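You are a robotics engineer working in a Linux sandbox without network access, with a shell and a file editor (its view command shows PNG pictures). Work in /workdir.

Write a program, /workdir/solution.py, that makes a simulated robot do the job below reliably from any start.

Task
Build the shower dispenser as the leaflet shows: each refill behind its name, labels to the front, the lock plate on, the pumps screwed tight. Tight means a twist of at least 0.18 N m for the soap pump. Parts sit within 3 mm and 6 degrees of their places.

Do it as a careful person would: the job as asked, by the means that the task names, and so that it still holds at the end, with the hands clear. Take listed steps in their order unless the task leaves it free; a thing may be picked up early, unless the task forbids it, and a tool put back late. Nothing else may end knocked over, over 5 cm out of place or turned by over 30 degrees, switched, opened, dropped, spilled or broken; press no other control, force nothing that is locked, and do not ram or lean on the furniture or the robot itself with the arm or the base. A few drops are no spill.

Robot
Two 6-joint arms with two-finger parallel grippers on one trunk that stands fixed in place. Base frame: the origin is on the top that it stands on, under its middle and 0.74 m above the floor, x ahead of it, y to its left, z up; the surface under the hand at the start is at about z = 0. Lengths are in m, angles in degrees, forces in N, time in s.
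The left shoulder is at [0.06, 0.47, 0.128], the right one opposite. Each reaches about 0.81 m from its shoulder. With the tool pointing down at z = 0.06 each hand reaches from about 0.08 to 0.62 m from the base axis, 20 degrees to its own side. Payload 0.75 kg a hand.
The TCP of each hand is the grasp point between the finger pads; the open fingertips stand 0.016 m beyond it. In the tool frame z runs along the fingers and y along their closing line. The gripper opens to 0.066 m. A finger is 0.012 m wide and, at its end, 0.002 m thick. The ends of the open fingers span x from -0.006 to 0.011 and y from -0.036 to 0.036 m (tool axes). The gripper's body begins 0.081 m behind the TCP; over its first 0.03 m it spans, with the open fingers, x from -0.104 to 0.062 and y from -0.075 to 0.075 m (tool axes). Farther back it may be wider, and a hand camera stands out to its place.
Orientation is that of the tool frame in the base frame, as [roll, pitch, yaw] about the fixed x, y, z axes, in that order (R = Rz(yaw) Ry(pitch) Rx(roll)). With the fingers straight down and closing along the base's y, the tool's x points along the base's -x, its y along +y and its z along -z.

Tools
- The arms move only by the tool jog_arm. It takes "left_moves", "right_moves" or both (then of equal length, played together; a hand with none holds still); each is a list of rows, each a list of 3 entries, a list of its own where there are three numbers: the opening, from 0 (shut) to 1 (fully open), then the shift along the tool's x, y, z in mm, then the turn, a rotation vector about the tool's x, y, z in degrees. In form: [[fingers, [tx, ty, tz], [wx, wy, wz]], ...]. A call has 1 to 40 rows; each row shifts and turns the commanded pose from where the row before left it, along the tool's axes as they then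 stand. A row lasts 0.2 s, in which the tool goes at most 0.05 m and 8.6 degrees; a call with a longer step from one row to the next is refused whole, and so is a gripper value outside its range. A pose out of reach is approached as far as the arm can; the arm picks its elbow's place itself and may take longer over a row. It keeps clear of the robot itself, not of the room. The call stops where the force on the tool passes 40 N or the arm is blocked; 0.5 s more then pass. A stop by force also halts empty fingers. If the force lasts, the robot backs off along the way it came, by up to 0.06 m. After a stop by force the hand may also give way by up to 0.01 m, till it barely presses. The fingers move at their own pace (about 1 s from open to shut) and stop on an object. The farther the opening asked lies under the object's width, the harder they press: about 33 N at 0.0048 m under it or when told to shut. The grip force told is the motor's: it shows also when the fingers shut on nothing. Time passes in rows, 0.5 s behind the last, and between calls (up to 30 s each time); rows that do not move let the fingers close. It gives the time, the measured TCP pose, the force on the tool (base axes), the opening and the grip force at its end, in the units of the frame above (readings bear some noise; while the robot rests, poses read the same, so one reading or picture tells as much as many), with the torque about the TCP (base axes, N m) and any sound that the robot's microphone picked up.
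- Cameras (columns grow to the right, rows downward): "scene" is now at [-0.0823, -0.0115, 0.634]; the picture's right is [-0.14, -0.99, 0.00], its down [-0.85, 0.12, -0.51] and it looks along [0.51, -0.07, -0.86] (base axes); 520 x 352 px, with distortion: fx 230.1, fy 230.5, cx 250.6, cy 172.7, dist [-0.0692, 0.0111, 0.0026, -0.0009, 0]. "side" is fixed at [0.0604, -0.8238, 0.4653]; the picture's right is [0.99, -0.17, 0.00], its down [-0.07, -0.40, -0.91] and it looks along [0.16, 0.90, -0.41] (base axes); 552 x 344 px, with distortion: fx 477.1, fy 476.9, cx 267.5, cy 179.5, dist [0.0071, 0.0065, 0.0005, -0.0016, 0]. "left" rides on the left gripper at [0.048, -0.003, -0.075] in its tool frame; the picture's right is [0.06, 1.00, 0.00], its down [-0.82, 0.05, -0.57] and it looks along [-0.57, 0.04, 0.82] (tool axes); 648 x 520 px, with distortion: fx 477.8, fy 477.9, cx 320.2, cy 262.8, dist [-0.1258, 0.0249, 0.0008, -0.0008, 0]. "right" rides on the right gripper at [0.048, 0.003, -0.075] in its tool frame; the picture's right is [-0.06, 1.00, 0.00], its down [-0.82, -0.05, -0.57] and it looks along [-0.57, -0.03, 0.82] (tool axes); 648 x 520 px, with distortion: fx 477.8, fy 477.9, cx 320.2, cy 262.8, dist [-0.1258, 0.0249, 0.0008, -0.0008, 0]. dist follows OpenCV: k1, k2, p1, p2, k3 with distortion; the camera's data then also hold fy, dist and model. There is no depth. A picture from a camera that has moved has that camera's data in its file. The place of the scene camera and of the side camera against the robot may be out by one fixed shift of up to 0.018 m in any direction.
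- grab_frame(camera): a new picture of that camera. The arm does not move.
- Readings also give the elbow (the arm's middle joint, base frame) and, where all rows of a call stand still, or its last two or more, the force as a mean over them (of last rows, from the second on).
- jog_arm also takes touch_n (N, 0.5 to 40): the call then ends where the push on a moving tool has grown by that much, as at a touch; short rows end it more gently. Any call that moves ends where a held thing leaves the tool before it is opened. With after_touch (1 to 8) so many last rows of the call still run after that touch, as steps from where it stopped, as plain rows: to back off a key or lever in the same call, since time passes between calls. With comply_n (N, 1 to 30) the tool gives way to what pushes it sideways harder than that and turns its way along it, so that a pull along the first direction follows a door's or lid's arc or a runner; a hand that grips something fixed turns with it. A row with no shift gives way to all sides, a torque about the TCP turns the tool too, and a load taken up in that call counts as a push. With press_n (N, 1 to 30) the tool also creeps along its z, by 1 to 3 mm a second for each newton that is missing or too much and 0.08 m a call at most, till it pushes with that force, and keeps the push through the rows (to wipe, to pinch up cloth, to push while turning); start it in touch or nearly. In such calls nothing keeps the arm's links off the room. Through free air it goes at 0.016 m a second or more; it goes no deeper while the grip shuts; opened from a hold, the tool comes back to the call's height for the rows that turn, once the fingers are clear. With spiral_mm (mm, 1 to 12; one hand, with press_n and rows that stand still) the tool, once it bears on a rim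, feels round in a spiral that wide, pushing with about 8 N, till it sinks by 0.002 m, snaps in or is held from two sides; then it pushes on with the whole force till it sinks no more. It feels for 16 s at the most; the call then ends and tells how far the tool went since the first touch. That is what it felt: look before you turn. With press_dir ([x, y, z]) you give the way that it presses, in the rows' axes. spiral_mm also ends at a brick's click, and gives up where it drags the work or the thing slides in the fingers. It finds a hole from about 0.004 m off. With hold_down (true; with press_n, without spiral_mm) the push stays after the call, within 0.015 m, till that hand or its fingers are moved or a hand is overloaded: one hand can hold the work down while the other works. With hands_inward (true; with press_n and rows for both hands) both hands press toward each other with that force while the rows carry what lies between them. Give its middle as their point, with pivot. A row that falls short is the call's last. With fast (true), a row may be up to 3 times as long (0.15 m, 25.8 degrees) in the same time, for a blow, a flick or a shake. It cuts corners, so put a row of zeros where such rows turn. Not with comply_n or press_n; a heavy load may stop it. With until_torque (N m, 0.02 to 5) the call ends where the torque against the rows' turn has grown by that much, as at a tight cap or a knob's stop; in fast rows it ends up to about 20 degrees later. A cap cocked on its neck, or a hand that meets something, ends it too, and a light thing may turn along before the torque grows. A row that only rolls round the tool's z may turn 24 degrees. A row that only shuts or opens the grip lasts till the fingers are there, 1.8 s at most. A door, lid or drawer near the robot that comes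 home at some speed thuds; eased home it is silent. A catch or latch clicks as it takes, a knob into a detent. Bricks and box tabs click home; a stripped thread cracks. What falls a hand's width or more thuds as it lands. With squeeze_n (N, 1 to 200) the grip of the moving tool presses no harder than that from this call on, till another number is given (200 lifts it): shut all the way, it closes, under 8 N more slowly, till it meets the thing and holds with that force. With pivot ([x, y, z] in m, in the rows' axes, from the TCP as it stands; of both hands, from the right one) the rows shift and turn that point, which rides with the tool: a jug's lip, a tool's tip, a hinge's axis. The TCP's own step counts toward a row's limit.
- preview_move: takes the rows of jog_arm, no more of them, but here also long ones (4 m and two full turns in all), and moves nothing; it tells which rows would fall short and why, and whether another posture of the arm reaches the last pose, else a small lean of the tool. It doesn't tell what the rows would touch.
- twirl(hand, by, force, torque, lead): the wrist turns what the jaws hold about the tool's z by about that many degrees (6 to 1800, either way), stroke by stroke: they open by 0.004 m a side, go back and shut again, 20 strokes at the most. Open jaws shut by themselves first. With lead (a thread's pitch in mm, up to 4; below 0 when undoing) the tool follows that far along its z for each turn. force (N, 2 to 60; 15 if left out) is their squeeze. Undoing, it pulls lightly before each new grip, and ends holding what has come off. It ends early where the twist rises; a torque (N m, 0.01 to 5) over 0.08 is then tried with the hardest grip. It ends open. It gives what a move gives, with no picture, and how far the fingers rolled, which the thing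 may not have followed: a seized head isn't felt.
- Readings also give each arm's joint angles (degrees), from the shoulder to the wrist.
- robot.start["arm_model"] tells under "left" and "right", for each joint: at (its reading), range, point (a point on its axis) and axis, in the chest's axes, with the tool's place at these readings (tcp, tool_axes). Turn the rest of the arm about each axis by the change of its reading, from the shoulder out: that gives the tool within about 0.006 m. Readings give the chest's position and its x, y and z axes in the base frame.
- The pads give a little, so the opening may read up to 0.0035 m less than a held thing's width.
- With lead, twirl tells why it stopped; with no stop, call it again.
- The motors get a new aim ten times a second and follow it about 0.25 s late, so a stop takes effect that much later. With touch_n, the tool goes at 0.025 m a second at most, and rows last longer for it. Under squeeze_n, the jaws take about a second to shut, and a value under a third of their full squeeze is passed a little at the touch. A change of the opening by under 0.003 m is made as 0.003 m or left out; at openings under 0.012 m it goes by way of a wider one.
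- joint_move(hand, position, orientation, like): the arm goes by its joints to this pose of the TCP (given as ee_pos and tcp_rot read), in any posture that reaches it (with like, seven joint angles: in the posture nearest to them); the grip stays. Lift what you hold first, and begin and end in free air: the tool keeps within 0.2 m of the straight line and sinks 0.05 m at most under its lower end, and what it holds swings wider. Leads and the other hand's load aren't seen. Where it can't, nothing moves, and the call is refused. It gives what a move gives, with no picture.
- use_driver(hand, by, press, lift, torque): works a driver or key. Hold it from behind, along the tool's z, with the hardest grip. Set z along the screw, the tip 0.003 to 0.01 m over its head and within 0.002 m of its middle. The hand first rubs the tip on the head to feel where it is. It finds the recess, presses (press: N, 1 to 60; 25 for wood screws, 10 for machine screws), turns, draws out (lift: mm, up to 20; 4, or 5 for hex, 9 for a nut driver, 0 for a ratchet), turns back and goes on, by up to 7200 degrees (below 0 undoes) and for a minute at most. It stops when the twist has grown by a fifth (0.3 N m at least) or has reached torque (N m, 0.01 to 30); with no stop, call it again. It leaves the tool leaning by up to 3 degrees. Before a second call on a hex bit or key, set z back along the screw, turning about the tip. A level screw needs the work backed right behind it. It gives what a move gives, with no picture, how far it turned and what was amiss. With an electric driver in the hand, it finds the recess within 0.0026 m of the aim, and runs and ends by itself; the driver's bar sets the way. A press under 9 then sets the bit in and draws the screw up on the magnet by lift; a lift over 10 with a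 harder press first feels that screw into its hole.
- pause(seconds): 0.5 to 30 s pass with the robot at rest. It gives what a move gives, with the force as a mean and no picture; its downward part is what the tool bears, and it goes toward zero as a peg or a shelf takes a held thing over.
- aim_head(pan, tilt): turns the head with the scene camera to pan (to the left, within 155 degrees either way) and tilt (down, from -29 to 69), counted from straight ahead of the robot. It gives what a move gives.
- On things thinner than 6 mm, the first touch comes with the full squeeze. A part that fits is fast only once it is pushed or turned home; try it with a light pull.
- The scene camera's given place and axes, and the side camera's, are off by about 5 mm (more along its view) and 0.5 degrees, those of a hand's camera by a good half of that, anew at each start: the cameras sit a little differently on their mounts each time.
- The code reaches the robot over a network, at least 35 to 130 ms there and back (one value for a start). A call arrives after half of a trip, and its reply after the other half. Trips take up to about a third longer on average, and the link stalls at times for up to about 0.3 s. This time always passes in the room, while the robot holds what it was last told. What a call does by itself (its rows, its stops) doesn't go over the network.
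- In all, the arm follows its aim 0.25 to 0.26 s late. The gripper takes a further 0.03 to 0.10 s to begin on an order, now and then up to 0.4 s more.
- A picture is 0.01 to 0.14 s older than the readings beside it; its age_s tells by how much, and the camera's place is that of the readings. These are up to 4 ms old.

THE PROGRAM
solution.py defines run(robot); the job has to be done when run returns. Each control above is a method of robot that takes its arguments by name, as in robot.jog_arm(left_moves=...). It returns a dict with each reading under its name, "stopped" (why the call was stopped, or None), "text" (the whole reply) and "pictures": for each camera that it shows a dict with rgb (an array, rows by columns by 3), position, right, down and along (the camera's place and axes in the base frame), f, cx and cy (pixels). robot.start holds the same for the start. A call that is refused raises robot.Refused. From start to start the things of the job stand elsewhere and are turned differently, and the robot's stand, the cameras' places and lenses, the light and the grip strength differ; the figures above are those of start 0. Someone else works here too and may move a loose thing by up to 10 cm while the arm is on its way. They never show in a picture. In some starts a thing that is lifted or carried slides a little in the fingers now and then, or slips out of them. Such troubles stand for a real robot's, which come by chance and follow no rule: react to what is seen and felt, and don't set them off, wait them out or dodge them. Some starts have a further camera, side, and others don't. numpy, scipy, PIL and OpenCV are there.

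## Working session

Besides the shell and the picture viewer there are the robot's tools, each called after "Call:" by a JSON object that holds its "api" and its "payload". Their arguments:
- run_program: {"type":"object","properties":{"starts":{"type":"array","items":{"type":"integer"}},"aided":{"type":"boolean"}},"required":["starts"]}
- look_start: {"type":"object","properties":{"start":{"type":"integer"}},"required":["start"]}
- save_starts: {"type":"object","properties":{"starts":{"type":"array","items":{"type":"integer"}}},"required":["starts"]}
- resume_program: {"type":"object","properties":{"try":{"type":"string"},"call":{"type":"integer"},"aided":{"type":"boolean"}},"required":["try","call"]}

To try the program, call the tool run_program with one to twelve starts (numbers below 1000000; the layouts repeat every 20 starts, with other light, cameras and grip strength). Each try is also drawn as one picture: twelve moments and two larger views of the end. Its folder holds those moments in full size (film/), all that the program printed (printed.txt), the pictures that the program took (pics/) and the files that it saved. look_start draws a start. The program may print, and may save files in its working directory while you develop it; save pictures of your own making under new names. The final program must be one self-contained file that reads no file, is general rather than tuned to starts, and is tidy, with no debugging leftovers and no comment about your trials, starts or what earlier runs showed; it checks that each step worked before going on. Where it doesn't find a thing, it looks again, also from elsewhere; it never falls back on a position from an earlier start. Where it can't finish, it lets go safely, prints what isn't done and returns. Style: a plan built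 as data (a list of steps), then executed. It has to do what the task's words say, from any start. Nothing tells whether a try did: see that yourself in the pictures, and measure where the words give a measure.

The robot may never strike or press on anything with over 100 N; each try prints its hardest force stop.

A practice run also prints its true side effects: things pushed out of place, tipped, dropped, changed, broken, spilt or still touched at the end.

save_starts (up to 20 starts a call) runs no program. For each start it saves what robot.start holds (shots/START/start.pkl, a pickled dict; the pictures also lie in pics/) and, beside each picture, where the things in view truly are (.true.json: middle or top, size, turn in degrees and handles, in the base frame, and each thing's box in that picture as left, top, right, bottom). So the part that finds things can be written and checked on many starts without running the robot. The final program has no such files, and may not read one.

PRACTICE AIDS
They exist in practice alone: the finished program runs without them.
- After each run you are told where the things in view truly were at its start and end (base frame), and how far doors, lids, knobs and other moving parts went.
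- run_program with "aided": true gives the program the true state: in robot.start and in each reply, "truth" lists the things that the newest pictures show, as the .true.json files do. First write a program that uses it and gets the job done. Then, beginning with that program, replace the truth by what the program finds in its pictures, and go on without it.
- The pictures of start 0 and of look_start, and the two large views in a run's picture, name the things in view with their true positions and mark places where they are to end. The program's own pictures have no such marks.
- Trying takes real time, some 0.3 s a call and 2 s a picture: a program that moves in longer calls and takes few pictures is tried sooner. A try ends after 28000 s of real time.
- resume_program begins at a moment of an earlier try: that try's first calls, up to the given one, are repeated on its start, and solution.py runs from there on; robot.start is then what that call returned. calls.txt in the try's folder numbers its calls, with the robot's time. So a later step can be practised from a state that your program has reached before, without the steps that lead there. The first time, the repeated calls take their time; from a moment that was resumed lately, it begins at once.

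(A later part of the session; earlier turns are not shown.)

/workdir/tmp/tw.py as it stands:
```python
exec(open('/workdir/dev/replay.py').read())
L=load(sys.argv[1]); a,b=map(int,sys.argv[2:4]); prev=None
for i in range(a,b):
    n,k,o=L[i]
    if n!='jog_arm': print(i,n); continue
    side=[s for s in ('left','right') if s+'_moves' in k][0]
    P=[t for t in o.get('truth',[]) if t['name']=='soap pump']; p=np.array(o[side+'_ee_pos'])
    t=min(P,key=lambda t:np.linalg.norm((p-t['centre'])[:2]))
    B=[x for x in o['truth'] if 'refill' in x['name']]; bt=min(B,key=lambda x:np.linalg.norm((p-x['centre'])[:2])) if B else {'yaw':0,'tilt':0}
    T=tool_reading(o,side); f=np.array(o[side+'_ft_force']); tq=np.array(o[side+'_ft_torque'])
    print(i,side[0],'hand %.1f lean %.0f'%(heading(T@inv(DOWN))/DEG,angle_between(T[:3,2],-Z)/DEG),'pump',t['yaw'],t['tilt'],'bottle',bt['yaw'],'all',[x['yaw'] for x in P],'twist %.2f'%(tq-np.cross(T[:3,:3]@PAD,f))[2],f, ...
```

```bash
cd /workdir && export OMP_NUM_THREADS=1 OPENBLAS_NUM_THREADS=1 && python tmp/tw.py 030_start162 305 348 | cut -c1-160; sed -n '/^#81 /,/^#130/p' runs/030_start170/spy.txt | cut -c1-200
```

```text
305 r hand 42.2 lean 1 pump -40.0 0 bottle -71.0 all [-12.0, -12.0, -40.0] twist 0.11 [-1.1 -2.7 -3.3] open 0.0297 33.1
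306 r hand 39.7 lean 1 pump -42.0 0 bottle -71.0 all [-12.0, -12.0, -42.0] twist 0.10 [-4.  -7.5 -6. ] open 0.0297 32.9
307 r hand 37.0 lean 1 pump -45.0 0 bottle -71.0 all [-12.0, -12.0, -45.0] twist 0.11 [-3.6 -7.4 -6. ] open 0.0297 32.8
308 r hand 35.1 lean 1 pump -47.0 1 bottle -70.0 all [-12.0, -12.0, -47.0] twist 0.10 [-4.  -8.6 -5.3] open 0.0297 32.6
309 r hand 32.5 lean 1 pump -49.0 1 bottle -70.0 all [-12.0, -12.0, -49.0] twist 0.15 [-3.7 -8.5 -8. ] open 0.0297 33.2
310 r hand 29.9 lean 1 pump -52.0 1 bottle -70.0 all [-12.0, -12.0, -52.0] twist 0.12 [-4.5 -9.5 -7.5] open 0.0297 32.9
311 r hand 27.3 lean 2 pump -54.0 1 bottle -70.0 all [-12.0, -12.0, -54.0] twist 0.10 [-0.2  0.1 -1.8] open 0.0297 32.7
312 r hand 25.1 lean 1 pump -56.0 0 bottle -71.0 all [-12.0, -12.0, -56.0] twist 0.18 [ 5.4 11.8  4.1] open 0.0297 32.7
313 r hand 24.4 lean 1 pump -56.0 0 bottle -71.0 all [-12.0, -12.0, -56.0] twist 0.13 [ 5.3 12.7  2.3] open 0.0489 0.0
314 r hand 24.4 lean 5 pump -56.0 0 bottle -71.0 all [-12.0, -12.0, -56.0] twist -0.05 [-0.8 -0.7 -4. ] open 0.0489 0.1
315 grab_frame
316 r hand 24.4 lean 5 pump -56.0 0 bottle -71.0 all [-12.0, -12.0, -56.0] twist 0.02 [ 1.4  3.4 -1.7] open 0.0489 0.1
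317 r hand -132.2 lean 4 pump -56.0 0 bottle -71.0 all [-12.0, -12.0, -56.0] twist -0.08 [0.5 0.  1.2] open 0.0489 0.1
318 r hand -133.2 lean 4 pump -56.0 0 bottle -71.0 all [-12.0, -12.0, -56.0] twist 0.10 [ -6.2 -13.   -4.1] open 0.0489 0.1
319 grab_frame
320 r hand -133.2 lean 1 pump -56.0 0 bottle -71.0 all [-12.0, -12.0, -56.0] twist 0.08 [1.4 2.5 3.3] open 0.0489 0.0
321 r hand -133.2 lean 1 pump -56.0 0 bottle -71.0 all [-12.0, -12.0, -56.0] twist 0.07 [2.1 6.6 5. ] open 0.0291 32.6
322 r hand -135.1 lean 1 pump -58.0 0 bottle -71.0 all [-12.0, -12.0, -58.0] twist 0.11 [3.5 6.6 5.5] open 0.0291 33.0
323 r hand -137.6 lean 1 pump -61.0 0 bottle -71.0 all [-12.0, -12.0, -61.0] twist 0.12 [ -4.5 -13.4   0. ] open 0.0291 33.1
324 r hand -139.7 lean 1 pump -63.0 0 bottle -71.0 all [-12.0, -12.0, -63.0] twist 0.16 [4.3 7.9 6.3] open 0.0291 33.5
325 r hand -142.1 lean 1 pump -65.0 0 bottle -71.0 all [-12.0, -12.0, -65.0] twist 0.17 [4.5 8.3 6.7] open 0.0291 33.6
326 r hand -144.0 lean 1 pump -67.0 0 bottle -71.0 all [-12.0, -12.0, -67.0] twist 0.34 [4.9 9.1 8.1] open 0.0291 31.9
327 r hand -145.7 lean 1 pump -69.0 0 bottle -71.0 all [-12.0, -12.0, -69.0] twist 0.50 [5.1 9.5 7.3] open 0.0291 32.4
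328 r hand -146.6 lean 1 pump -69.0 0 bottle -71.0 all [-12.0, -12.0, -69.0] twist 0.10 [3.7 5.8 2.9] open 0.0492 0.1
329 r hand -146.7 lean 3 pump -69.0 0 bottle -71.0 all [-12.0, -12.0, -69.0] twist 0.02 [ 2.1  4.3 -1.5] open 0.0492 0.1
330 grab_frame
331 r hand -146.8 lean 3 pump -69.0 0 bottle -71.0 all [-12.0, -12.0, -69.0] twist 0.08 [-0.9 -0.5 -4. ] open 0.0492 0.0
332 r hand 34.8 lean 7 pump -69.0 0 bottle -71.0 all [-12.0, -12.0, -69.0] twist 0.10 [2.4 6.8 5.7] open 0.0492 0.0
333 r hand 34.2 lean 6 pump -69.0 0 bottle -71.0 all [-12.0, -12.0, -69.0] twist 0.06 [0.3 1.2 4.1] open 0.0492 0.1
334 grab_frame
335 r hand 34.1 lean 2 pump -69.0 0 bottle -71.0 all [-12.0, -12.0, -69.0] twist 0.05 [ -5.8 -14.5  -3.1] open 0.0492 0.1
336 r hand 34.1 lean 2 pump -69.0 0 bottle -71.0 all [-12.0, -12.0, -69.0] twist 0.07 [ -6.2 -15.7  -4.7] open 0.0492 0.3
337 r hand 34.1 lean 2 pump -69.0 0 bottle -71.0 all [-12.0, -12.0, -69.0] twist 0.09 [ 5.5 13.9  3.5] open 0.0492 0.0
338 r hand 34.0 lean 2 pump -69.0 0 bottle -71.0 all [-12.0, -12.0, -69.0] twist 0.08 [-1.  -3.4 -1.4] open 0.0291 33.0
339 r hand 32.7 lean 2 pump -70.0 1 bottle -71.0 all [-12.0, -12.0, -70.0] twist 0.61 [ 4.9 12.2  0.6] open 0.0291 33.6
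340 r hand 30.7 lean 2 pump -71.0 0 bottle -71.0 all [-12.0, -12.0, -71.0] twist 0.65 [2.3 3.3 0. ] open 0.0291 33.3
341 r hand 28.6 lean 2 pump -72.0 0 bottle -71.0 all [-12.0, -12.0, -72.0] twist 0.75 [3.3 7.9 1.4] open 0.0291 32.8
342 r hand 26.2 lean 2 pump -73.0 0 bottle -71.0 all [-12.0, -12.0, -73.0] twist 0.81 [ 7.4 15.4  5.4] open 0.0294 33.3
343 r hand 23.7 lean 2 pump -73.0 0 bottle -71.0 all [-12.0, -12.0, -73.0] twist 0.67 [ 6.7 14.3  4.4] open 0.0294 32.6
344 r hand 21.5 lean 2 pump -73.0 0 bottle -71.0 all [-12.0, -12.0, -73.0] twist 0.57 [ 7.3 14.8  4.9] open 0.0297 33.0
345 r hand 20.4 lean 2 pump -73.0 0 bottle -71.0 all [-12.0, -12.0, -73.0] twist 0.09 [ 6.5 14.5  5.3] open 0.0486 0.0
346 r hand 20.2 lean 3 pump -73.0 0 bottle -71.0 all [-12.0, -12.0, -73.0] twist -0.06 [ 0.1 -0.3 -3.9] open 0.0486 0.0
347 grab_frame
#81   see pump 0.75 pump 0.83 *body  0.75{-2.5 -2.5 -0.6 -0.3 t0/0} pump  0.29 lock  0.94 holde 0.90
#81   set [-0.18 -0.5  -0.61 -0.04 -0.12 -0.11]
#81 t=154 cpu=47 STEP put the conditioner behind its name
#81  pick conditioner left tilt 10
#84   see *condi 0.87{-3.5 -0.7 0.1 0.1 t0/0}
#87   see *condi 0.85{-3.5 -0.7 0.1 0.1 t0/0}
#91   see *condi 0.88{-3.2 -0.6 0.2 -0.1 t0/0}
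#91   picked 0.0476 in hand [-0.67  0.01 -0.24  0.07  0.09 -0.  ]
#91  set_down conditioner on holder [324.44 -23.41  14.09]
#93   see *condi 0.10{-7.0 -14.2 2.2 -0.1 t1/37} pump 0.81 body  0.78 pump  0.32
put the conditioner behind its name: the conditioner is not where it was
#97  set_down conditioner on holder [324.33 -23.53  14.07]
#100   see pump  0.44 *condi 0.09{-6.4 -14.0 4.2 0.1 t0/32} pump 0.87 pump 0.88
put the conditioner behind its name: the conditioner is not where it was
#104 SHED conditioner
#105   lower from [-5.48 -1.55 50.47  0.2  -0.12 -0.14]
#116   lowered [ 2.34 -0.88 -9.41  0.05 -0.44 -0.47] [0.9, -3.8, 7.5]
#122   detect conditioner 0.81 (None, array([311.38, 388.54,  16.23]), '', 94)
#124   see shamp 0.84 holde 0.69
#124   detect conditioner+ 0.92 (None, array([307.99, 379.99,  20.57]), '', 91)
#126   see *condi 0.87{-2.2 -1.2 -0.7 -0.3 t90/90} shamp 0.91
#128   see *condi 0.81{-2.0 -1.0 -1.0 -0.3 t90/90}
#128  pick conditioner left tilt 60
#132   see *condi 0.88{-2.1 -1.5 -0.7 -0.2 t90/90}
#136   see *condi 0.87{-2.1 -1.6 -0.5 -0.2 t90/90}
#140   see *condi 0.92{-1.9 -2.7 0.4 25.4 t90/90}
#140   picked 0.0476 in hand [-0.03  0.54 -0.89  0.2   0.05  0.14]
#140  set_down conditioner on None [280. 360.   0.]
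#145   see *condi 0.86{-2.5 -2.8 -0.0 -0.1 t3/3}
#149   see *condi 0.86{-2.4 -2.1 -0.1 -0.2 t0/0}
#149   lower from [ 0.02  0.35 13.91  0.04  0.21 -0.23]
#154   lowered [-0.49 -1.57 -0.96 -0.81  0.05 -0.2 ] [-0.7, 1.9, 10.1]
#155   see *condi 0.86{-2.3 -2.2 -0.5 -0.2 t0/0}
#158   see *condi 0.87{-2.9 -2.1 -0.0 -0.2 t0/0}
#158   set [-0.13 -0.24 -0.04 -0.23 -0.08 -0.22]
#158  pick conditioner left tilt 10
#162   see *condi 0.79{-2.6 -1.8 0.3 -0.2 t0/0} shamp 0.92
#165   see *condi 0.82{-2.6 -1.8 0.2 -0.2 t0/0} shamp 0.89
#169   see *condi 0.84{-2.7 -1.7 1.1 -0.4 t0/0} shamp 0.89
#169   picked 0.0476 in hand [ 0.3   0.18  1.27  0.05  0.02 -0.06]
#169  set_down conditioner on holder [324.18 -23.98  14.07]
#173   see lock  0.87 *condi 0.81{-3.2 -2.4 0.9 -0.2 t1/1} *holde 0.56{-2.9 -2.9 0.1 -0.3 t0/0}
#173 SLID conditioner [ 0.32 -0.01  9.76] 1
#174   vague 0.64
#176   see lock  0.88 *condi 0.82{-3.3 -2.8 0.2 0.5 t0/0} *holde 0.59{-2.9 -2.8 0.1 -0.2 t0/0} body  0.89
#176   lower from [ 0.18 -0.82 40.16  0.15 -0.16 -0.27]
#183   lowered [ 0.06 -0.19 -0.77 -0.26 -0.24  0.32] [1.6, -4.7, 9.5]
#184   see lock  0.90 *condi 0.81{-3.3 -1.9 -0.1 0.0 t0/0} *holde 0.65{-2.9 -2.7 0.1 -0.2 t0/0}
#187   see lock  0.91 *condi 0.81{-3.1 -1.8 -0.0 -0.1 t0/0} holde 0.88 body  0.84
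#187   set [-0.04 -0.16 -0.09  0.08 -0.06  0.15]
#187 t=343 cpu=85 STEP put the shampoo behind its name
#187  pick shampoo left tilt 0
#191   see *shamp 0.81{-2.6 -2.4 0.3 0.7 t0/0}
#194   see *shamp 0.79{-2.6 -2.5 0.3 0.6 t0/0}
#198   see *shamp 0.91{-3.3 -2.0 0.9 0.5 t1/1}
#198   picked 0.0476 in hand [ 0.21  0.15  0.2   0.17 -0.05 -0.17]
#198  set_down shampoo on holder [350.54  51.69  14.11]
#202   see *shamp 0.91{-2.7 -2.0 1.0 0.5 t0/0}
#203   vague 1.27
#203   peek
#208   see shamp 0.88 *holde 0.77{-2.9 -2.9 0.1 -0.2 t0/0}
#213   see *shamp 0.90{-3.9 -2.6 0.7 -0.5 t0/0}
#213   lower from [-0.33  0.44 40.62  0.21  0.06 -0.22]
#221   lowered [-0.5  -0.29 -0.73 -0.33  0.33 -0.14] [1.1, -1.0, 13.6]
#222   see *shamp 0.89{-2.5 -1.5 0.2 -0.4 t0/0} *holde 0.73{-2.9 -3.0 0.0 -0.2 t0/0}
#225   see *shamp 0.92{-2.7 -2.1 0.4 -0.4 t0/0} holde 0.92
#225   set [-0.26  0.31  0.29 -0.   -0.11 -0.18]
#225 t=399 cpu=92 STEP see the body wash label in front
#225 t=399 cpu=92 STEP see the conditioner label in front
#225 t=399 cpu=92 STEP see the shampoo label in front
#225 t=399 cpu=92 STEP put the lock plate on
#225  pick lock plate left tilt 10
#230   see *lock  0.83{-3.3 -2.7 -0.2 -0.3 t0/0}
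#233   see *lock  0.86{-3.3 -2.7 -0.2 -0.3 t0/0}
#240   see *lock  0.89{-3.4 -2.5 0.6 -0.3 t1/1}
#240   picked 0.0398 in hand [-0.32  0.08  1.55 -0.27  0.27  0.45]
#240  set_down lock plate on holder [324.03 -23.61 113.63]
#244   see *lock  0.88{-3.9 -1.6 0.6 -0.3 t1/1}
#245   vague 1.36
#245   peek
#248   see lock  0.88 condi 0.99
#253   see *lock  0.89{-3.5 -2.0 -0.0 -0.3 t0/1}
#253   lower from [ 0.22  0.58 24.31  0.21 -0.24  0.  ]
#261   lowered [ 0.24 -0.06 -1.47  0.59 -0.71  0.1 ] [1.6, -2.1, 7.3]
#262   see *lock  0.90{-3.3 -1.9 0.7 -0.1 t2/2} condi 0.84
#265   see *lock  0.81{-3.1 -1.8 0.8 0.4 t0/0} shamp 0.83 holde 0.90 condi 0.84
#265   set [ 0.23 -0.06  1.2   0.12 -0.1  -0.24]
#265 t=451 cpu=97 STEP set a pump on the shampoo
#265  pick pump right tilt 0
#271   see *pump 0.71{-3.0 -3.4 -0.4 -0.5 t2/2} pump 0.86 pump  0.57 holde 0.71
#274   see *pump 0.78{-3.0 -3.3 -0.4 -0.3 t2/2} pump 0.82 pump  0.45
#278   see pump 0.90 *pump 0.76{-3.1 -2.7 -0.6 -0.4 t2/2} pump  0.69
#278   picked 0.03 in hand [ 0.79  1.43  0.79  0.68 -0.62  0.33]
#278  set_down pump on pump stand [ 261.02 -303.68   12.08]
#280   see *pump 0.83{-3.7 -3.2 0.0 -0.5 t0/0} *pump  0.89{-1.9 -4.4 0.2 -0.3 t0/0} holde 0.92
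#281   vague 0.61
#285   see *pump 0.85{-3.2 -3.5 -0.2 0.1 t0/0} *pump  0.88{-2.0 -4.3 0.2 -0.3 t0/0} holde 0.95
#285   lower from [ 1.21 -0.61 76.75 -0.17  0.44  0.37]
#299   lowered [ 1.47 -3.28 -7.73 -1.02 -0.89  0.13] [2.7, -0.4, 16.8]
#300   see *pump 0.85{-3.3 -3.1 -0.3 -0.1 t0/1}
#300 SLID pump [ 0.   -1.32 -7.57] 2
#303   see *pump 0.76{-3.0 -3.4 0.2 0.1 t1/1} pump  0.81
#303   set [ 0.03 -0.34  0.25  0.46 -0.9   0.12]
#303  pick pump right tilt 40
#307   see *pump 0.80{-2.9 -3.1 0.2 0.1 t1/1} pump 0.88 pump  0.86
#311   see *pump 0.77{-3.0 -3.2 0.2 0.1 t1/1} pump 0.87 pump  0.86
#315   see *pump 0.89{-2.8 -2.6 0.5 -0.5 t1/1} pump  0.94
#315 SLID pump [-0.4  -0.38 -0.11] 4
#315   picked 0.03 in hand [0.01 1.35 0.87 0.54 0.36 4.21]
#315  set_down pump on shampoo [351.35  50.37  52.15]
#319   see *pump 0.89{-1.2 -4.9 1.0 0.1 t0/0} condi 0.94 lock  0.72
#320   vague 1.37
#327   see *pump 0.88{-2.1 -4.1 1.8 -0.5 t1/1} condi 0.96 lock  0.83
#327   lower from [-1.04 -0.17 94.6  -0.53  0.19 -0.36]
#343   lowered [-1.62  0.49  1.47  0.39  0.79 -0.14] [-0.3, -0.9, 1.7]
#344   see *pump 0.89{-1.2 -4.4 1.5 -0.5 t1/0} lock  0.92
#347   see *pump 0.87{-1.8 -4.6 1.8 -0.5 t0/0} lock  0.78 holde 0.92 condi 0.93 shamp 0.78
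#347   set [-0.32  0.    1.61 -0.17  0.2  -0.12]
#347 t=571 cpu=120 STEP screw the shampoo pump tight
#354   see *pump 0.76{-2.5 -4.0 1.7 -0.4 t0/0} lock  0.86
#362   see *pump 0.80{-2.3 -3.8 2.2 0.2 t0/0} lock  0.91 condi 0.70
#362   stroke ['left'] now 248 guess 247 z 38.0 tight False []
#367   see *pump 0.73{-2.5 -3.7 1.8 0.1 t0/0} lock  0.93 shamp 0.77
#379   see *pump 0.75{-2.5 -3.1 2.0 -0.7 t1/0} lock  0.86 condi 0.96
#379   stroke ['left'] now 578 guess 578 z 34.7 tight False []
#383   see *pump 0.77{-2.5 -3.0 2.0 -0.6 t0/0} lock  0.91 holde 0.88
#390   see *pump 0.74{-2.0 -3.1 2.4 0.2 t0/0} lock  0.86 holde 0.43 shamp 0.92
#390   stroke ['left'] now 698 guess 700 z 34.1 tight False []
#394   see *pump 0.74{-2.3 -3.1 1.9 0.0 t0/0} lock  0.95 shamp 0.68
#419   see *pump 0.77{-2.3 -3.1 1.4 0.1 t1/0} lock  0.82 condi 0.87
#419   stroke ['left'] now 743 guess 728 z 33.2 tight False [0.13, 0.12, 0.11, 0.12, 0.13, 0.14, 0.15, 0.17, 0.15, 0.17, 0.14, 0.16, 0.16, 0.16, 0.14, 0.13, 0.12, 0.29, 0.33, 0.54]
#421   see *pump 0.76{-2.2 -3.4 1.4 0.1 t1/0} lock  0.86 condi 0.83
#433   see *pump 0.78{-2.4 -3.2 1.6 0.1 t1/0} lock  0.91 condi 0.84
#433   stroke ['left'] now 743 guess 743 z 33.3 tight True [0.42, 0.44, 0.45, 0.42, 0.4, 0.35]
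#433 t=716 cpu=132 STEP set a pump on the conditioner
#433  pick pump right tilt 10
#438   see *pump 0.77{-3.9 -2.4 -0.1 0.4 t2/2} holde 0.52 pump 0.84 pump  0.69
#441   see *pump 0.79{-3.9 -2.5 -0.1 0.3 t2/2} holde 0.67 pump 0.84 pump  0.71
#445   see *pump 0.77{-3.6 -2.7 0.2 -0.2 t1/1} holde 0.60 pump  0.80
#445   picked 0.03 in hand [-1.16 -1.49  0.15 -0.15  1.12 -1.15]
#445  set_down pump on conditioner [325.29 -26.33  51.94]
#449   see *pump 0.80{-2.2 -4.4 0.7 0.5 t0/0} pump 0.91 lock  0.74 *condi 0.93{-1.2 -3.6 -0.3 0.2 t1/0} shamp 0.88
#450   vague 1.49
#454   see *pump 0.84{-3.3 -3.8 0.6 -0.1 t1/1} pump 0.91 lock  0.81 *condi 0.94{-0.5 -3.8 -1.3 -0.3 t2/0}
#454   lower from [ 1.12  1.57 95.05 -0.91  0.01  0.3 ]
#468   lowered [-1.44  1.13  2.39  0.38  0.64  0.11] [4.0, 5.4, 10.6]
#469   see *pump 0.77{-2.0 -3.5 1.0 0.1 t1/1} holde 0.81
#472   see *pump 0.80{-2.8 -3.5 1.2 -0.0 t1/0} lock  0.78 holde 0.47
#472   set [-0.02 -0.1   1.42 -1.09  0.2  -0.66]
#472 t=778 cpu=143 STEP screw the conditioner pump tight
#476   see *pump 0.78{-2.3 -3.1 1.5 -0.0 t0/0} lock  0.85 pump 0.88
#485   see *pump 0.80{-3.6 -3.3 2.1 -0.3 t0/0} lock  0.91 body  0.63 pump  0.48 holde 0.93 pump 0.86 condi 0.73
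#485   stroke ['right'] now 299 guess 300 z 36.9 tight False []
#490   see *pump 0.81{-3.3 -3.2 2.0 -0.2 t0/0} lock  0.91 body  0.90 condi 0.73 holde 0.44
#498   see *pump 0.82{-3.2 -2.8 2.4 -0.5 t0/0} lock  0.89 body  0.64 pump  0.47 holde 0.93 pump 0.89 condi 0.83
#498   stroke ['right'] now 618 guess 622 z 34.4 tight False []
#502   see pump 0.91 *pump 0.76{-2.9 -2.8 2.2 -0.5 t0/0} lock  0.77 shamp 0.72 holde 0.67 condi 0.89
#512   see *pump 0.79{-2.8 -3.5 1.1 0.1 t1/0} lock  0.90 body  0.64
#512   stroke ['right'] now 699 guess 700 z 33.1 tight False []
#516   see *pump 0.78{-2.8 -3.3 1.0 0.1 t1/0} lock  0.82 condi 0.87
#540   see *pump 0.81{-2.5 -3.5 1.9 -0.0 t0/0} pump 0.89 lock  0.86 body  0.95 shamp 0.82
#540   stroke ['right'] now 745 guess 728 z 32.9 tight False [0.15, 0.1, 0.16, 0.18, 0.17, 0.16, 0.14, 0.14, 0.18, 0.14, 0.15, 0.17, 0.15, 0.18, 0.15, 0.14, 0.16, 0.16, 0.14]
#542   see *pump 0.81{-2.4 -3.5 1.9 0.0 t0/0} lock  0.89 pump 0.92 body  0.94
#567   see *pump 0.83{-3.0 -4.0 2.0 -0.2 t0/0} pump 0.89 condi 0.85 lock  0.84
#567   stroke ['right'] now 784 guess 786 z 33.2 tight False [0.14, 0.11, 0.15, 0.17, 0.12, 0.15, 0.18, 0.15, 0.22, 0.21, 0.16, 0.15, 0.22, 0.22, 0.3, 0.43, 0.45]
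#571   see *pump 0.79{-3.0 -4.0 1.8 -0.2 t0/0} pump 0.91 pump  0.48 lock  0.86 condi 0.74
#582   see *pump 0.76{-3.2 -4.1 1.7 0.1 t1/0} pump  0.53 pump 0.89 lock  0.93 body  0.85 condi 0.76
#582   stroke ['right'] now 785 guess 784 z 32.9 tight True [0.53, 0.55, 0.43, 0.45, 0.42, 0.41]
#582 t=955 cpu=159 STEP set a pump on the body wash
#582  pick pump right tilt 0
#585   see holde 0.28 *pump 0.81{-3.7 -2.0 0.1 0.4 t2/2} pump  0.69 body  0.83
#588   see *pump 0.87{-3.7 -2.0 0.2 0.4 t2/2} holde 0.19 pump  0.72
#592   see *pump 0.85{-2.3 -2.5 1.2 0.6 t2/2} holde 0.57 pump  0.81
#592   picked 0.03 in hand [ 1.07  0.27  1.6   0.07 -0.83  0.26]
#592  set_down pump on body wash [ 298.68 -100.33   51.49]
#596   see *pump 0.87{-3.3 -3.4 0.7 0.5 t0/1} lock  0.86 pump  0.35 *body  0.86{-2.3 -3.4 -0.5 -0.3 t0/0} pump 0.75
#597   vague 0.64
#600   see *pump 0.88{-3.5 -3.7 1.3 0.2 t0/0} lock  0.92 pump  0.36 *body  0.86{-2.2 -3.3 -0.4 -0.2 t0/0} pump 0.76
#600   lower from [-0.47  0.37 94.78 -0.28 -0.12 -0.5 ]
#613   lowered [-1.58  0.11  1.48  0.23  0.69  0.09] [1.0, 3.4, 12.9]
#614   see *pump 0.84{-3.0 -2.0 1.2 -0.3 t1/0} pump  0.57
#617   see *pump 0.74{-2.4 -2.6 1.4 -0.1 t0/0} pump  0.36 lock  0.88
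#617   set [-0.05 -0.49  1.84  0.11 -0.28  0.06]
#617 t=1008 cpu=169 STEP screw the body wash pump tight
#621   see *pump 0.80{-2.2 -2.4 1.4 -0.3 t0/0} lock  0.85
#630   see *pump 0.80{-3.2 -2.6 1.2 0.1 t0/0} pump  0.35 lock  0.82 holde 0.92 body  0.34
#630   stroke ['right'] now 308 guess 307 z 37.6 tight False []
#635   see *pump 0.81{-3.6 -1.0 1.0 0.2 t0/0} pump  0.58 lock  0.87 body  0.79
#642   see *pump 0.81{-3.3 -1.9 1.4 -0.0 t0/0} pump  0.40 lock  0.84 body  0.30 holde 0.90
#642   stroke ['right'] now 629 guess 630 z 34.8 tight False []
#646   see pump 0.82 *pump 0.77{-3.2 -2.0 1.4 0.0 t0/0} pump 0.90 holde 0.98 lock  0.80 condi 0.79 body  0.45 shamp 0.70
#654   see *pump 0.80{-2.6 -0.8 1.0 0.0 t1/0} lock  0.79 pump  0.77 holde 0.92
#654   stroke ['right'] now 699 guess 700 z 33.6 tight False []
#656   see *pump 0.75{-2.5 -0.7 1.0 -0.1 t1/0} lock  0.77 body  0.67 pump  0.78
#676   see *pump 0.74{-2.8 -1.2 0.2 0.3 t0/0} lock  0.86 pump  0.93
#676   stroke ['right'] now 728 guess 728 z 32.6 tight True [0.12, 0.15, 0.15, 0.17, 0.13, 0.15, 0.18, 0.16, 0.2, 0.17, 0.27, 0.44, 0.48]
#676 t=1120 cpu=178 STEP see that the pumps have stayed tight
#681   see holde 0.70 *pump 0.89{-3.6 -1.3 1.2 -0.4 t0/0} pump 0.88 lock  0.88 condi 0.94
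#681   REVIEW sham -0.5 sd 0.6 True
#683   see holde 0.65 pump 0.90 *pump 0.85{-3.0 -1.4 0.4 0.4 t0/0} pump  0.78 lock  0.74
#683   REVIEW body -0.1 sd 0.7 True
#685   see *pump 0.83{-4.0 -1.8 1.3 -0.1 t0/0} pump 0.93 lock  0.86 holde 0.93 pump 0.69 shamp 0.82 condi 0.81
#685   REVIEW cond 0.4 sd 0.5 True
#685 t=1133 cpu=181 STEP clear the hands
The shampoo pump is screwed on by 743 degrees, with 0.32 N m.
The conditioner pump is screwed on by 785 degrees, with 0.41 N m.
The body wash pump is screwed on by 728 degrees, with 0.34 N m.
The dispenser is built.
END calls 687 cpu 181
```

```bash
cd /workdir; ls; ls dev src; wc -l src/*.py; ls -d */ | head -50
```

```text
dev
pics
runs
shots
solution.py
src
start0
tmp
dev:
an1.py
ba.pkl
ba.py
base0.py
base1.py
build.py
data.py
dbg.py
drop.py
e1.py
e10.py
e11.py
e2.py
e3.py
e4.py
e5.py
e6.py
e7.py
e8.py
e9.py
ed.py
err.py
f1.py
f2.pkl
f2.py
f3.py
f4.py
f5.py
f6.py
kin.py
kin0.py
lib.py
lib018.py
loose.py
mock.py
mont.py
old
ortho.py
replay.py
sm.py
spy.py
t1.py
t2.py
t3.py
t4.py
t5.py
t5b.py
t6.py
t7.py
t8.py
t9.py
tr.py
vis0.py
x0.py

src:
a_base.py
b_shapes.py
c_vision.py
d_world.py
e_room.py
f_plan.py
g_arm.py
h_eyes.py
i_hands.py
j_job.py
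   163 src/a_base.py
   295 src/b_shapes.py
   272 src/c_vision.py
   212 src/d_world.py
   182 src/e_room.py
   260 src/f_plan.py
   172 src/g_arm.py
   299 src/h_eyes.py
   274 src/i_hands.py
   197 src/j_job.py
  2326 total
dev/
pics/
runs/
shots/
src/
start0/
tmp/
```

```bash
cd /workdir; cat src/a_base.py src/j_job.py
```

```text
"""Builds the shower dispenser: the refills behind their names, the lock plate on, the pumps screwed tight.

The edges of each part are matched in the pictures, and one Kalman filter holds the parts' poses together with
the errors of the arms and the cameras. The plan is a list of steps, each with an action and a check.
"""
import contextlib
import copy
import functools
import itertools
from dataclasses import dataclass

import cv2
import numpy as np

# ---------------------------------------------------------------- geometry

X, Y, Z = np.eye(3)
MM = 0.001
DEG = np.pi / 180


def unit(v):
    v = np.asarray(v, float)
    return v / np.maximum(np.linalg.norm(v, axis=-1, keepdims=True), 1e-12)


def dot(a, b):
    return np.einsum("...i,...i", a, b)


def wrap(angle):
    return (angle + np.pi) % (2 * np.pi) - np.pi


def rot(vector):
    """Rotation matrix of a rotation vector."""
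    return cv2.Rodrigues(np.array(vector, float))[0]


def rotvec(R):
    skew = np.array([R[2, 1] - R[1, 2], R[0, 2] - R[2, 0], R[1, 0] - R[0, 1]]) / 2
    if np.trace(R) > 0:
        return unit(skew) * np.arctan2(np.linalg.norm(skew), (np.trace(R) - 1) / 2)
    return cv2.Rodrigues(np.ascontiguousarray(R))[0].ravel()


def pose(p=(0, 0, 0), R=np.eye(3)):
    T = np.eye(4)
    T[:3, :3], T[:3, 3] = R, p
    return T


def turned(vector):
    return pose(R=rot(vector))


def inv(T):
    return pose(-T[:3, 3] @ T[:3, :3], T[:3, :3].T)


def apply(T, points):
    return np.asarray(points) @ T[:3, :3].T + T[:3, 3]


def exp(d):
    """Pose of a shift and a rotation vector."""
    return pose(d[:3], rot(d[3:]))


def log(T):
    return np.r_[T[:3, 3], rotvec(T[:3, :3])]


def adjoint(T):
    """Takes a small motion from the frame T to the frame that T is given in."""
    A = np.zeros((6, 6))
    A[:3, :3] = A[3:, 3:] = T[:3, :3]
    A[:3, 3:] = np.cross(T[:3, 3], T[:3, :3].T).T
    return A


def raised(T, height):
    return pose(height * Z) @ T


def about(point, vector):
    """The motion that turns by a rotation vector about a point."""
    return pose(point) @ turned(vector) @ pose(-point)


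def heading(R):
    """The part of a rotation that turns about z."""
    return np.arctan2(R[1, 0] - R[0, 1], R[0, 0] + R[1, 1])


def angle_between(a, b):
    return np.arccos(np.clip(dot(a, b), -1, 1))


def apart(A, B):
    """The distance and the angle between two poses."""
    way = log(inv(A) @ B)
    return np.linalg.norm(way[:3]), np.linalg.norm(way[3:])


def cheapest(entries, count=None):
    """Entries that begin with a cost, in its order."""
    return sorted(entries, key=lambda entry: entry[0])[:count]


def spread(x, y, z, rx, ry, rz):
    """Standard deviations of a pose, given in mm and degrees."""
    return np.array([x * MM, y * MM, z * MM, rx * DEG, ry * DEG, rz * DEG])


# ---------------------------------------------------------------- arm kinematics

DOWN = turned(np.pi * Y)
UPPER_ARM = np.array([0.0595, 0, 0.300])
FOREARM = 0.300
WRIST_TO_TCP = 0.1997
JOINT_RANGE = DEG * np.array([[-170, 170], [-100, 66], [25, 165], [-165, 165], [15, 121], [-169, 169]])
JOINT_STOPS = JOINT_RANGE + DEG * np.array([[-2, 2], [-2, 2], [-6, 2], [-2, 2], [-2, 2], [-2, 2]])
SHOULDER = {"left": np.array([0.06, 0.47, 0.128]), "right": np.array([0.06, -0.47, 0.128])}


def chain(side, q):
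    """The tool's pose, the joints' axes and a point on each axis."""
    R, axes = np.eye(3), []
    turns = []
    for axis, angle in zip((Z, Y, Y, Z, Y, Z), q):
        axes.append(R @ axis)
        R = R @ rot(axis * angle)
        turns.append(R)
    shoulder = SHOULDER[side]
    elbow = shoulder + turns[1] @ UPPER_ARM
    wrist = elbow + FOREARM * turns[2][:, 2]
    points = [shoulder, shoulder, elbow, wrist, wrist, wrist]
    return pose(wrist + WRIST_TO_TCP * R[:, 2], R), np.array(axes), np.array(points)


def forward(side, q):
    return chain(side, q)[0]


def inverse(side, T):
    """Joint angles, elbow up; the elbow comes out straight where T is out of reach."""
    wrist = T[:3, 3] - WRIST_TO_TCP * T[:3, 2] - SHOULDER[side]
    upper, crank = np.linalg.norm(UPPER_ARM), np.arctan2(UPPER_ARM[0], UPPER_ARM[2])
    bend = np.arccos(np.clip((wrist @ wrist - upper ** 2 - FOREARM ** 2) / (2 * upper * FOREARM), -1, 1))
    waist = np.arctan2(wrist[1], wrist[0])
    lift = (np.arctan2(np.hypot(*wrist[:2]), wrist[2]) - crank
            - np.arctan2(FOREARM * np.sin(bend), upper + FOREARM * np.cos(bend)))
    M = (rot(Z * waist) @ rot(Y * (lift + bend + crank))).T @ T[:3, :3]
    return np.array([waist, lift, bend + crank, np.arctan2(M[1, 2], M[0, 2]),
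                     np.arccos(np.clip(M[2, 2], -1, 1)), np.arctan2(M[2, 1], -M[2, 0])])


def room_in_joints(q, limits=JOINT_RANGE):
    """How far the joints are from their limits; below 0 beyond them."""
    return min((q - limits[:, 0]).min(), (limits[:, 1] - q).min())


# ---------------------------------------------------------------- the plan

MOST_ACTIONS, MOST_TROUBLES, MOST_ROUNDS = 36, 8, 3


@dataclass
class Step:
    """A step is taken again and again until its check holds."""
    name: str
    action: object
    check: object
    arguments: tuple = ()


class Job:
    """The actions and checks of which the plan is made."""

    def __init__(self, robot):
        self.room = Room()
        self.arms = [Arm(robot, self.room, side) for side in SHOULDER]
        self.arms[0].other, self.arms[1].other = reversed(self.arms)
        self.eyes = Eyes(robot, self.room, self.arms)
        self.hands = Hands(self.room, self.arms, self.eyes)
        self.reviewed = set()

    def see_fingers(self, arm):
        arm.open_wide()
        self.eyes.see_fingers(arm)
        if not self.fingers_seen(arm):
            self.eyes.inspect(arm, self.room.holder)

    def fingers_seen(self, arm):
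        return arm in self.eyes.mounted

    def look_over(self, arm, thing, _count):
        self.eyes.inspect(arm, thing)

    def looked_over(self, arm, thing, count):
        return self.eyes.close_looks[arm].count(thing) >= count

    def read_names(self):
        signs = self.eyes.signs
        unread = [(turn, x) for turn, names in signs.items() for x in (0, -PITCH, PITCH)
                  if x not in names and len(set(names.values())) == len(names)]
        if not unread:
            signs.update((turn, {}) for turn in list(signs))
        if not any(self.eyes.inspect_field(self.room.holder, pose(x * MM * X) @ turned(Z * turn), SIGN)
                   for turn, x in unread):
            raise Trouble("the names can't be read")

    def names_read(self):
        """A blank side reads alike all along; on the front, two names tell the third."""
        for turn, names in self.eyes.signs.items():
            if self.room.front is None and len(set(names.values())) == len(names) >= 2:
                rest_x = [x for x in POCKETS if x not in names]
                self.room.front = turn
                self.room.pocket_of = dict.fromkeys(REFILLS, sum(rest_x)) | {name: x for x, name in names.items()}
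        return self.room.front is not None

    def read_label(self, bottle):
        faces = [face for face in range(4) if face not in self.room.ink[bottle]]
        if not faces:
            self.room.ink[bottle].clear()
        elif not any(self.eyes.inspect_field(bottle, turned(Z * face * np.pi / 2), LABEL) for face in faces):
            self.hands.bring([bottle], self.room.stops(bottle)[8:40])

    def label_read(self, bottle):
        return bottle.place is not None and self.room.label_turn(bottle) is not None

    def fit_refill(self, bottle):
        if not self.label_read(bottle):
            return self.read_label(bottle)
        self.hands.bring([bottle], [self.room.own_pocket(bottle)])

    def refill_fitted(self, bottle):
        return self.label_read(bottle) and sits_in(bottle, self.room.own_pocket(bottle))

    def review_label(self, bottle):
        if not self.refill_fitted(bottle):
            return self.fit_refill(bottle)
        face = round((self.room.front - heading(bottle.local)) / (np.pi / 2)) % 4
        if np.median(self.room.ink[bottle].get(face, [0])) < INKED:
            self.eyes.inspect_field(bottle, turned(Z * face * np.pi / 2), LABEL)
        self.reviewed.add(bottle)

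    def label_reviewed(self, bottle):
        return bottle in self.reviewed and self.refill_fitted(bottle)

    def fit_plate(self):
        self.hands.bring([self.room.plate], [self.room.plate_seat(turn) for turn in (0, np.pi)])

    def plate_fitted(self):
        return any(sits_in(self.room.plate, self.room.plate_seat(turn)) for turn in (0, np.pi))

    def set_pump(self, bottle):
        """Sets a pump on, if possible so that its spout will point to the front when it is tight."""
        room = self.room
        loose = [pump for pump in room.pumps if pump.parent not in room.bottles]
        self.hands.threads.pop(bottle, None)
        self.hands.bring(loose, [room.neck(bottle, (THREAD_TURN + turn) * DEG, cost=5 * bool(turn))
                                 for turn in range(0, 360, 60)])

    def pump_set(self, bottle):
        return self.room.pump_on(bottle) is not None

    def screw_pump(self, bottle):
        (self.hands.screw if self.pump_set(bottle) else self.set_pump)(bottle)

    def pump_tight(self, bottle):
        return self.pump_set(bottle) and bottle in self.hands.threads and self.hands.threads[bottle].tight

    def review_pumps(self):
        """The work on one pump may jolt another loose."""
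        for bottle in self.room.bottles:
            if not self.pump_tight(bottle):
                return self.screw_pump(bottle)
        self.hands.review(next(bottle for bottle in self.room.bottles if bottle not in self.hands.seen_tight))

    def pumps_reviewed(self):
        return all(self.pump_tight(bottle) and bottle in self.hands.seen_tight for bottle in self.room.bottles)

    def park(self):
        self.hands.put_aside()
        for arm in self.arms:
            arm.park()

    def parked(self):
        return all(arm.parked and not arm.load() for arm in self.arms)

    def survey_plan(self):
        room, (left, right) = self.room, self.arms
        return [
            Step("see the right fingers", self.see_fingers, self.fingers_seen, (right,)),
            Step("see the left fingers", self.see_fingers, self.fingers_seen, (left,)),
            Step("look over the pumps", self.look_over, self.looked_over, (right, room.stand, 2)),
            Step("look over the holder", self.look_over, self.looked_over, (right, room.holder, 2)),
            Step("look over the holder", self.look_over, self.looked_over, (left, room.holder, 2)),
            Step("read the names", self.read_names, self.names_read),
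            *(Step(f"find the {bottle.name} label", self.read_label, self.label_read, (bottle,))
              for bottle in room.bottles),
        ]

    def assembly_plan(self):
        """The leaflet's steps; of like parts, the one that has to be reached over the others goes first."""
        room = self.room
        bottles = sorted(room.bottles, key=lambda bottle: room.pocket(room.pocket_of[bottle.name], 0).pose()[1, 3])
        steps = [Step(f"put the {bottle.name} behind its name", self.fit_refill, self.refill_fitted, (bottle,))
                 for bottle in bottles]
        steps += [Step(f"see the {bottle.name} label in front", self.review_label, self.label_reviewed, (bottle,))
                  for bottle in bottles]
        steps += [Step("put the lock plate on", self.fit_plate, self.plate_fitted)]
        for bottle in reversed(bottles):
            steps += [Step(f"set a pump on the {bottle.name}", self.set_pump, self.pump_set, (bottle,)),
                      Step(f"screw the {bottle.name} pump tight", self.screw_pump, self.pump_tight, (bottle,))]
        return steps + [Step("see that the pumps have stayed tight", self.review_pumps, self.pumps_reviewed)]

    def take(self, step):
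        """Takes a step till it is done; False if it can't be."""
        troubles = 0
        for _ in range(MOST_ACTIONS):
            try:
                self.eyes.locate()
                if step.check(*step.arguments):
                    return True
                step.action(*step.arguments)
            except Trouble as trouble:
                print(f"{step.name}: {trouble}")
                with contextlib.suppress(Trouble):
                    self.hands.recover()
                troubles += 1
                if troubles == MOST_TROUBLES:
                    break
        return step.check(*step.arguments)


def sits_in(thing, place):
    distance, angle = apart(thing.pose(), place.pose())
    return thing.parent is place.parent and distance < 4 * MM and angle < 5 * DEG


def run(robot):
    job = Job(robot)
    for _ in range(MOST_ROUNDS):
        plan = job.survey_plan()
        if all(map(job.take, plan)):
            plan = job.assembly_plan()
            all(map(job.take, plan))
        finish = Step("clear the hands", job.park, job.parked)
        job.take(finish)
        undone = [step.name for step in plan + [finish] if not step.check(*step.arguments)]
        if not undone:
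            break
        job.eyes.begin_anew()
    for bottle, thread in job.hands.threads.items():
        print(f"The {bottle.name} pump is screwed on by {thread.end:.0f} degrees, with {thread.twist:.2f} N m."
              if thread.tight else f"The {bottle.name} pump is loose.")
    print("Not done: " + "; ".join(undone) if undone else "The dispenser is built.")
```

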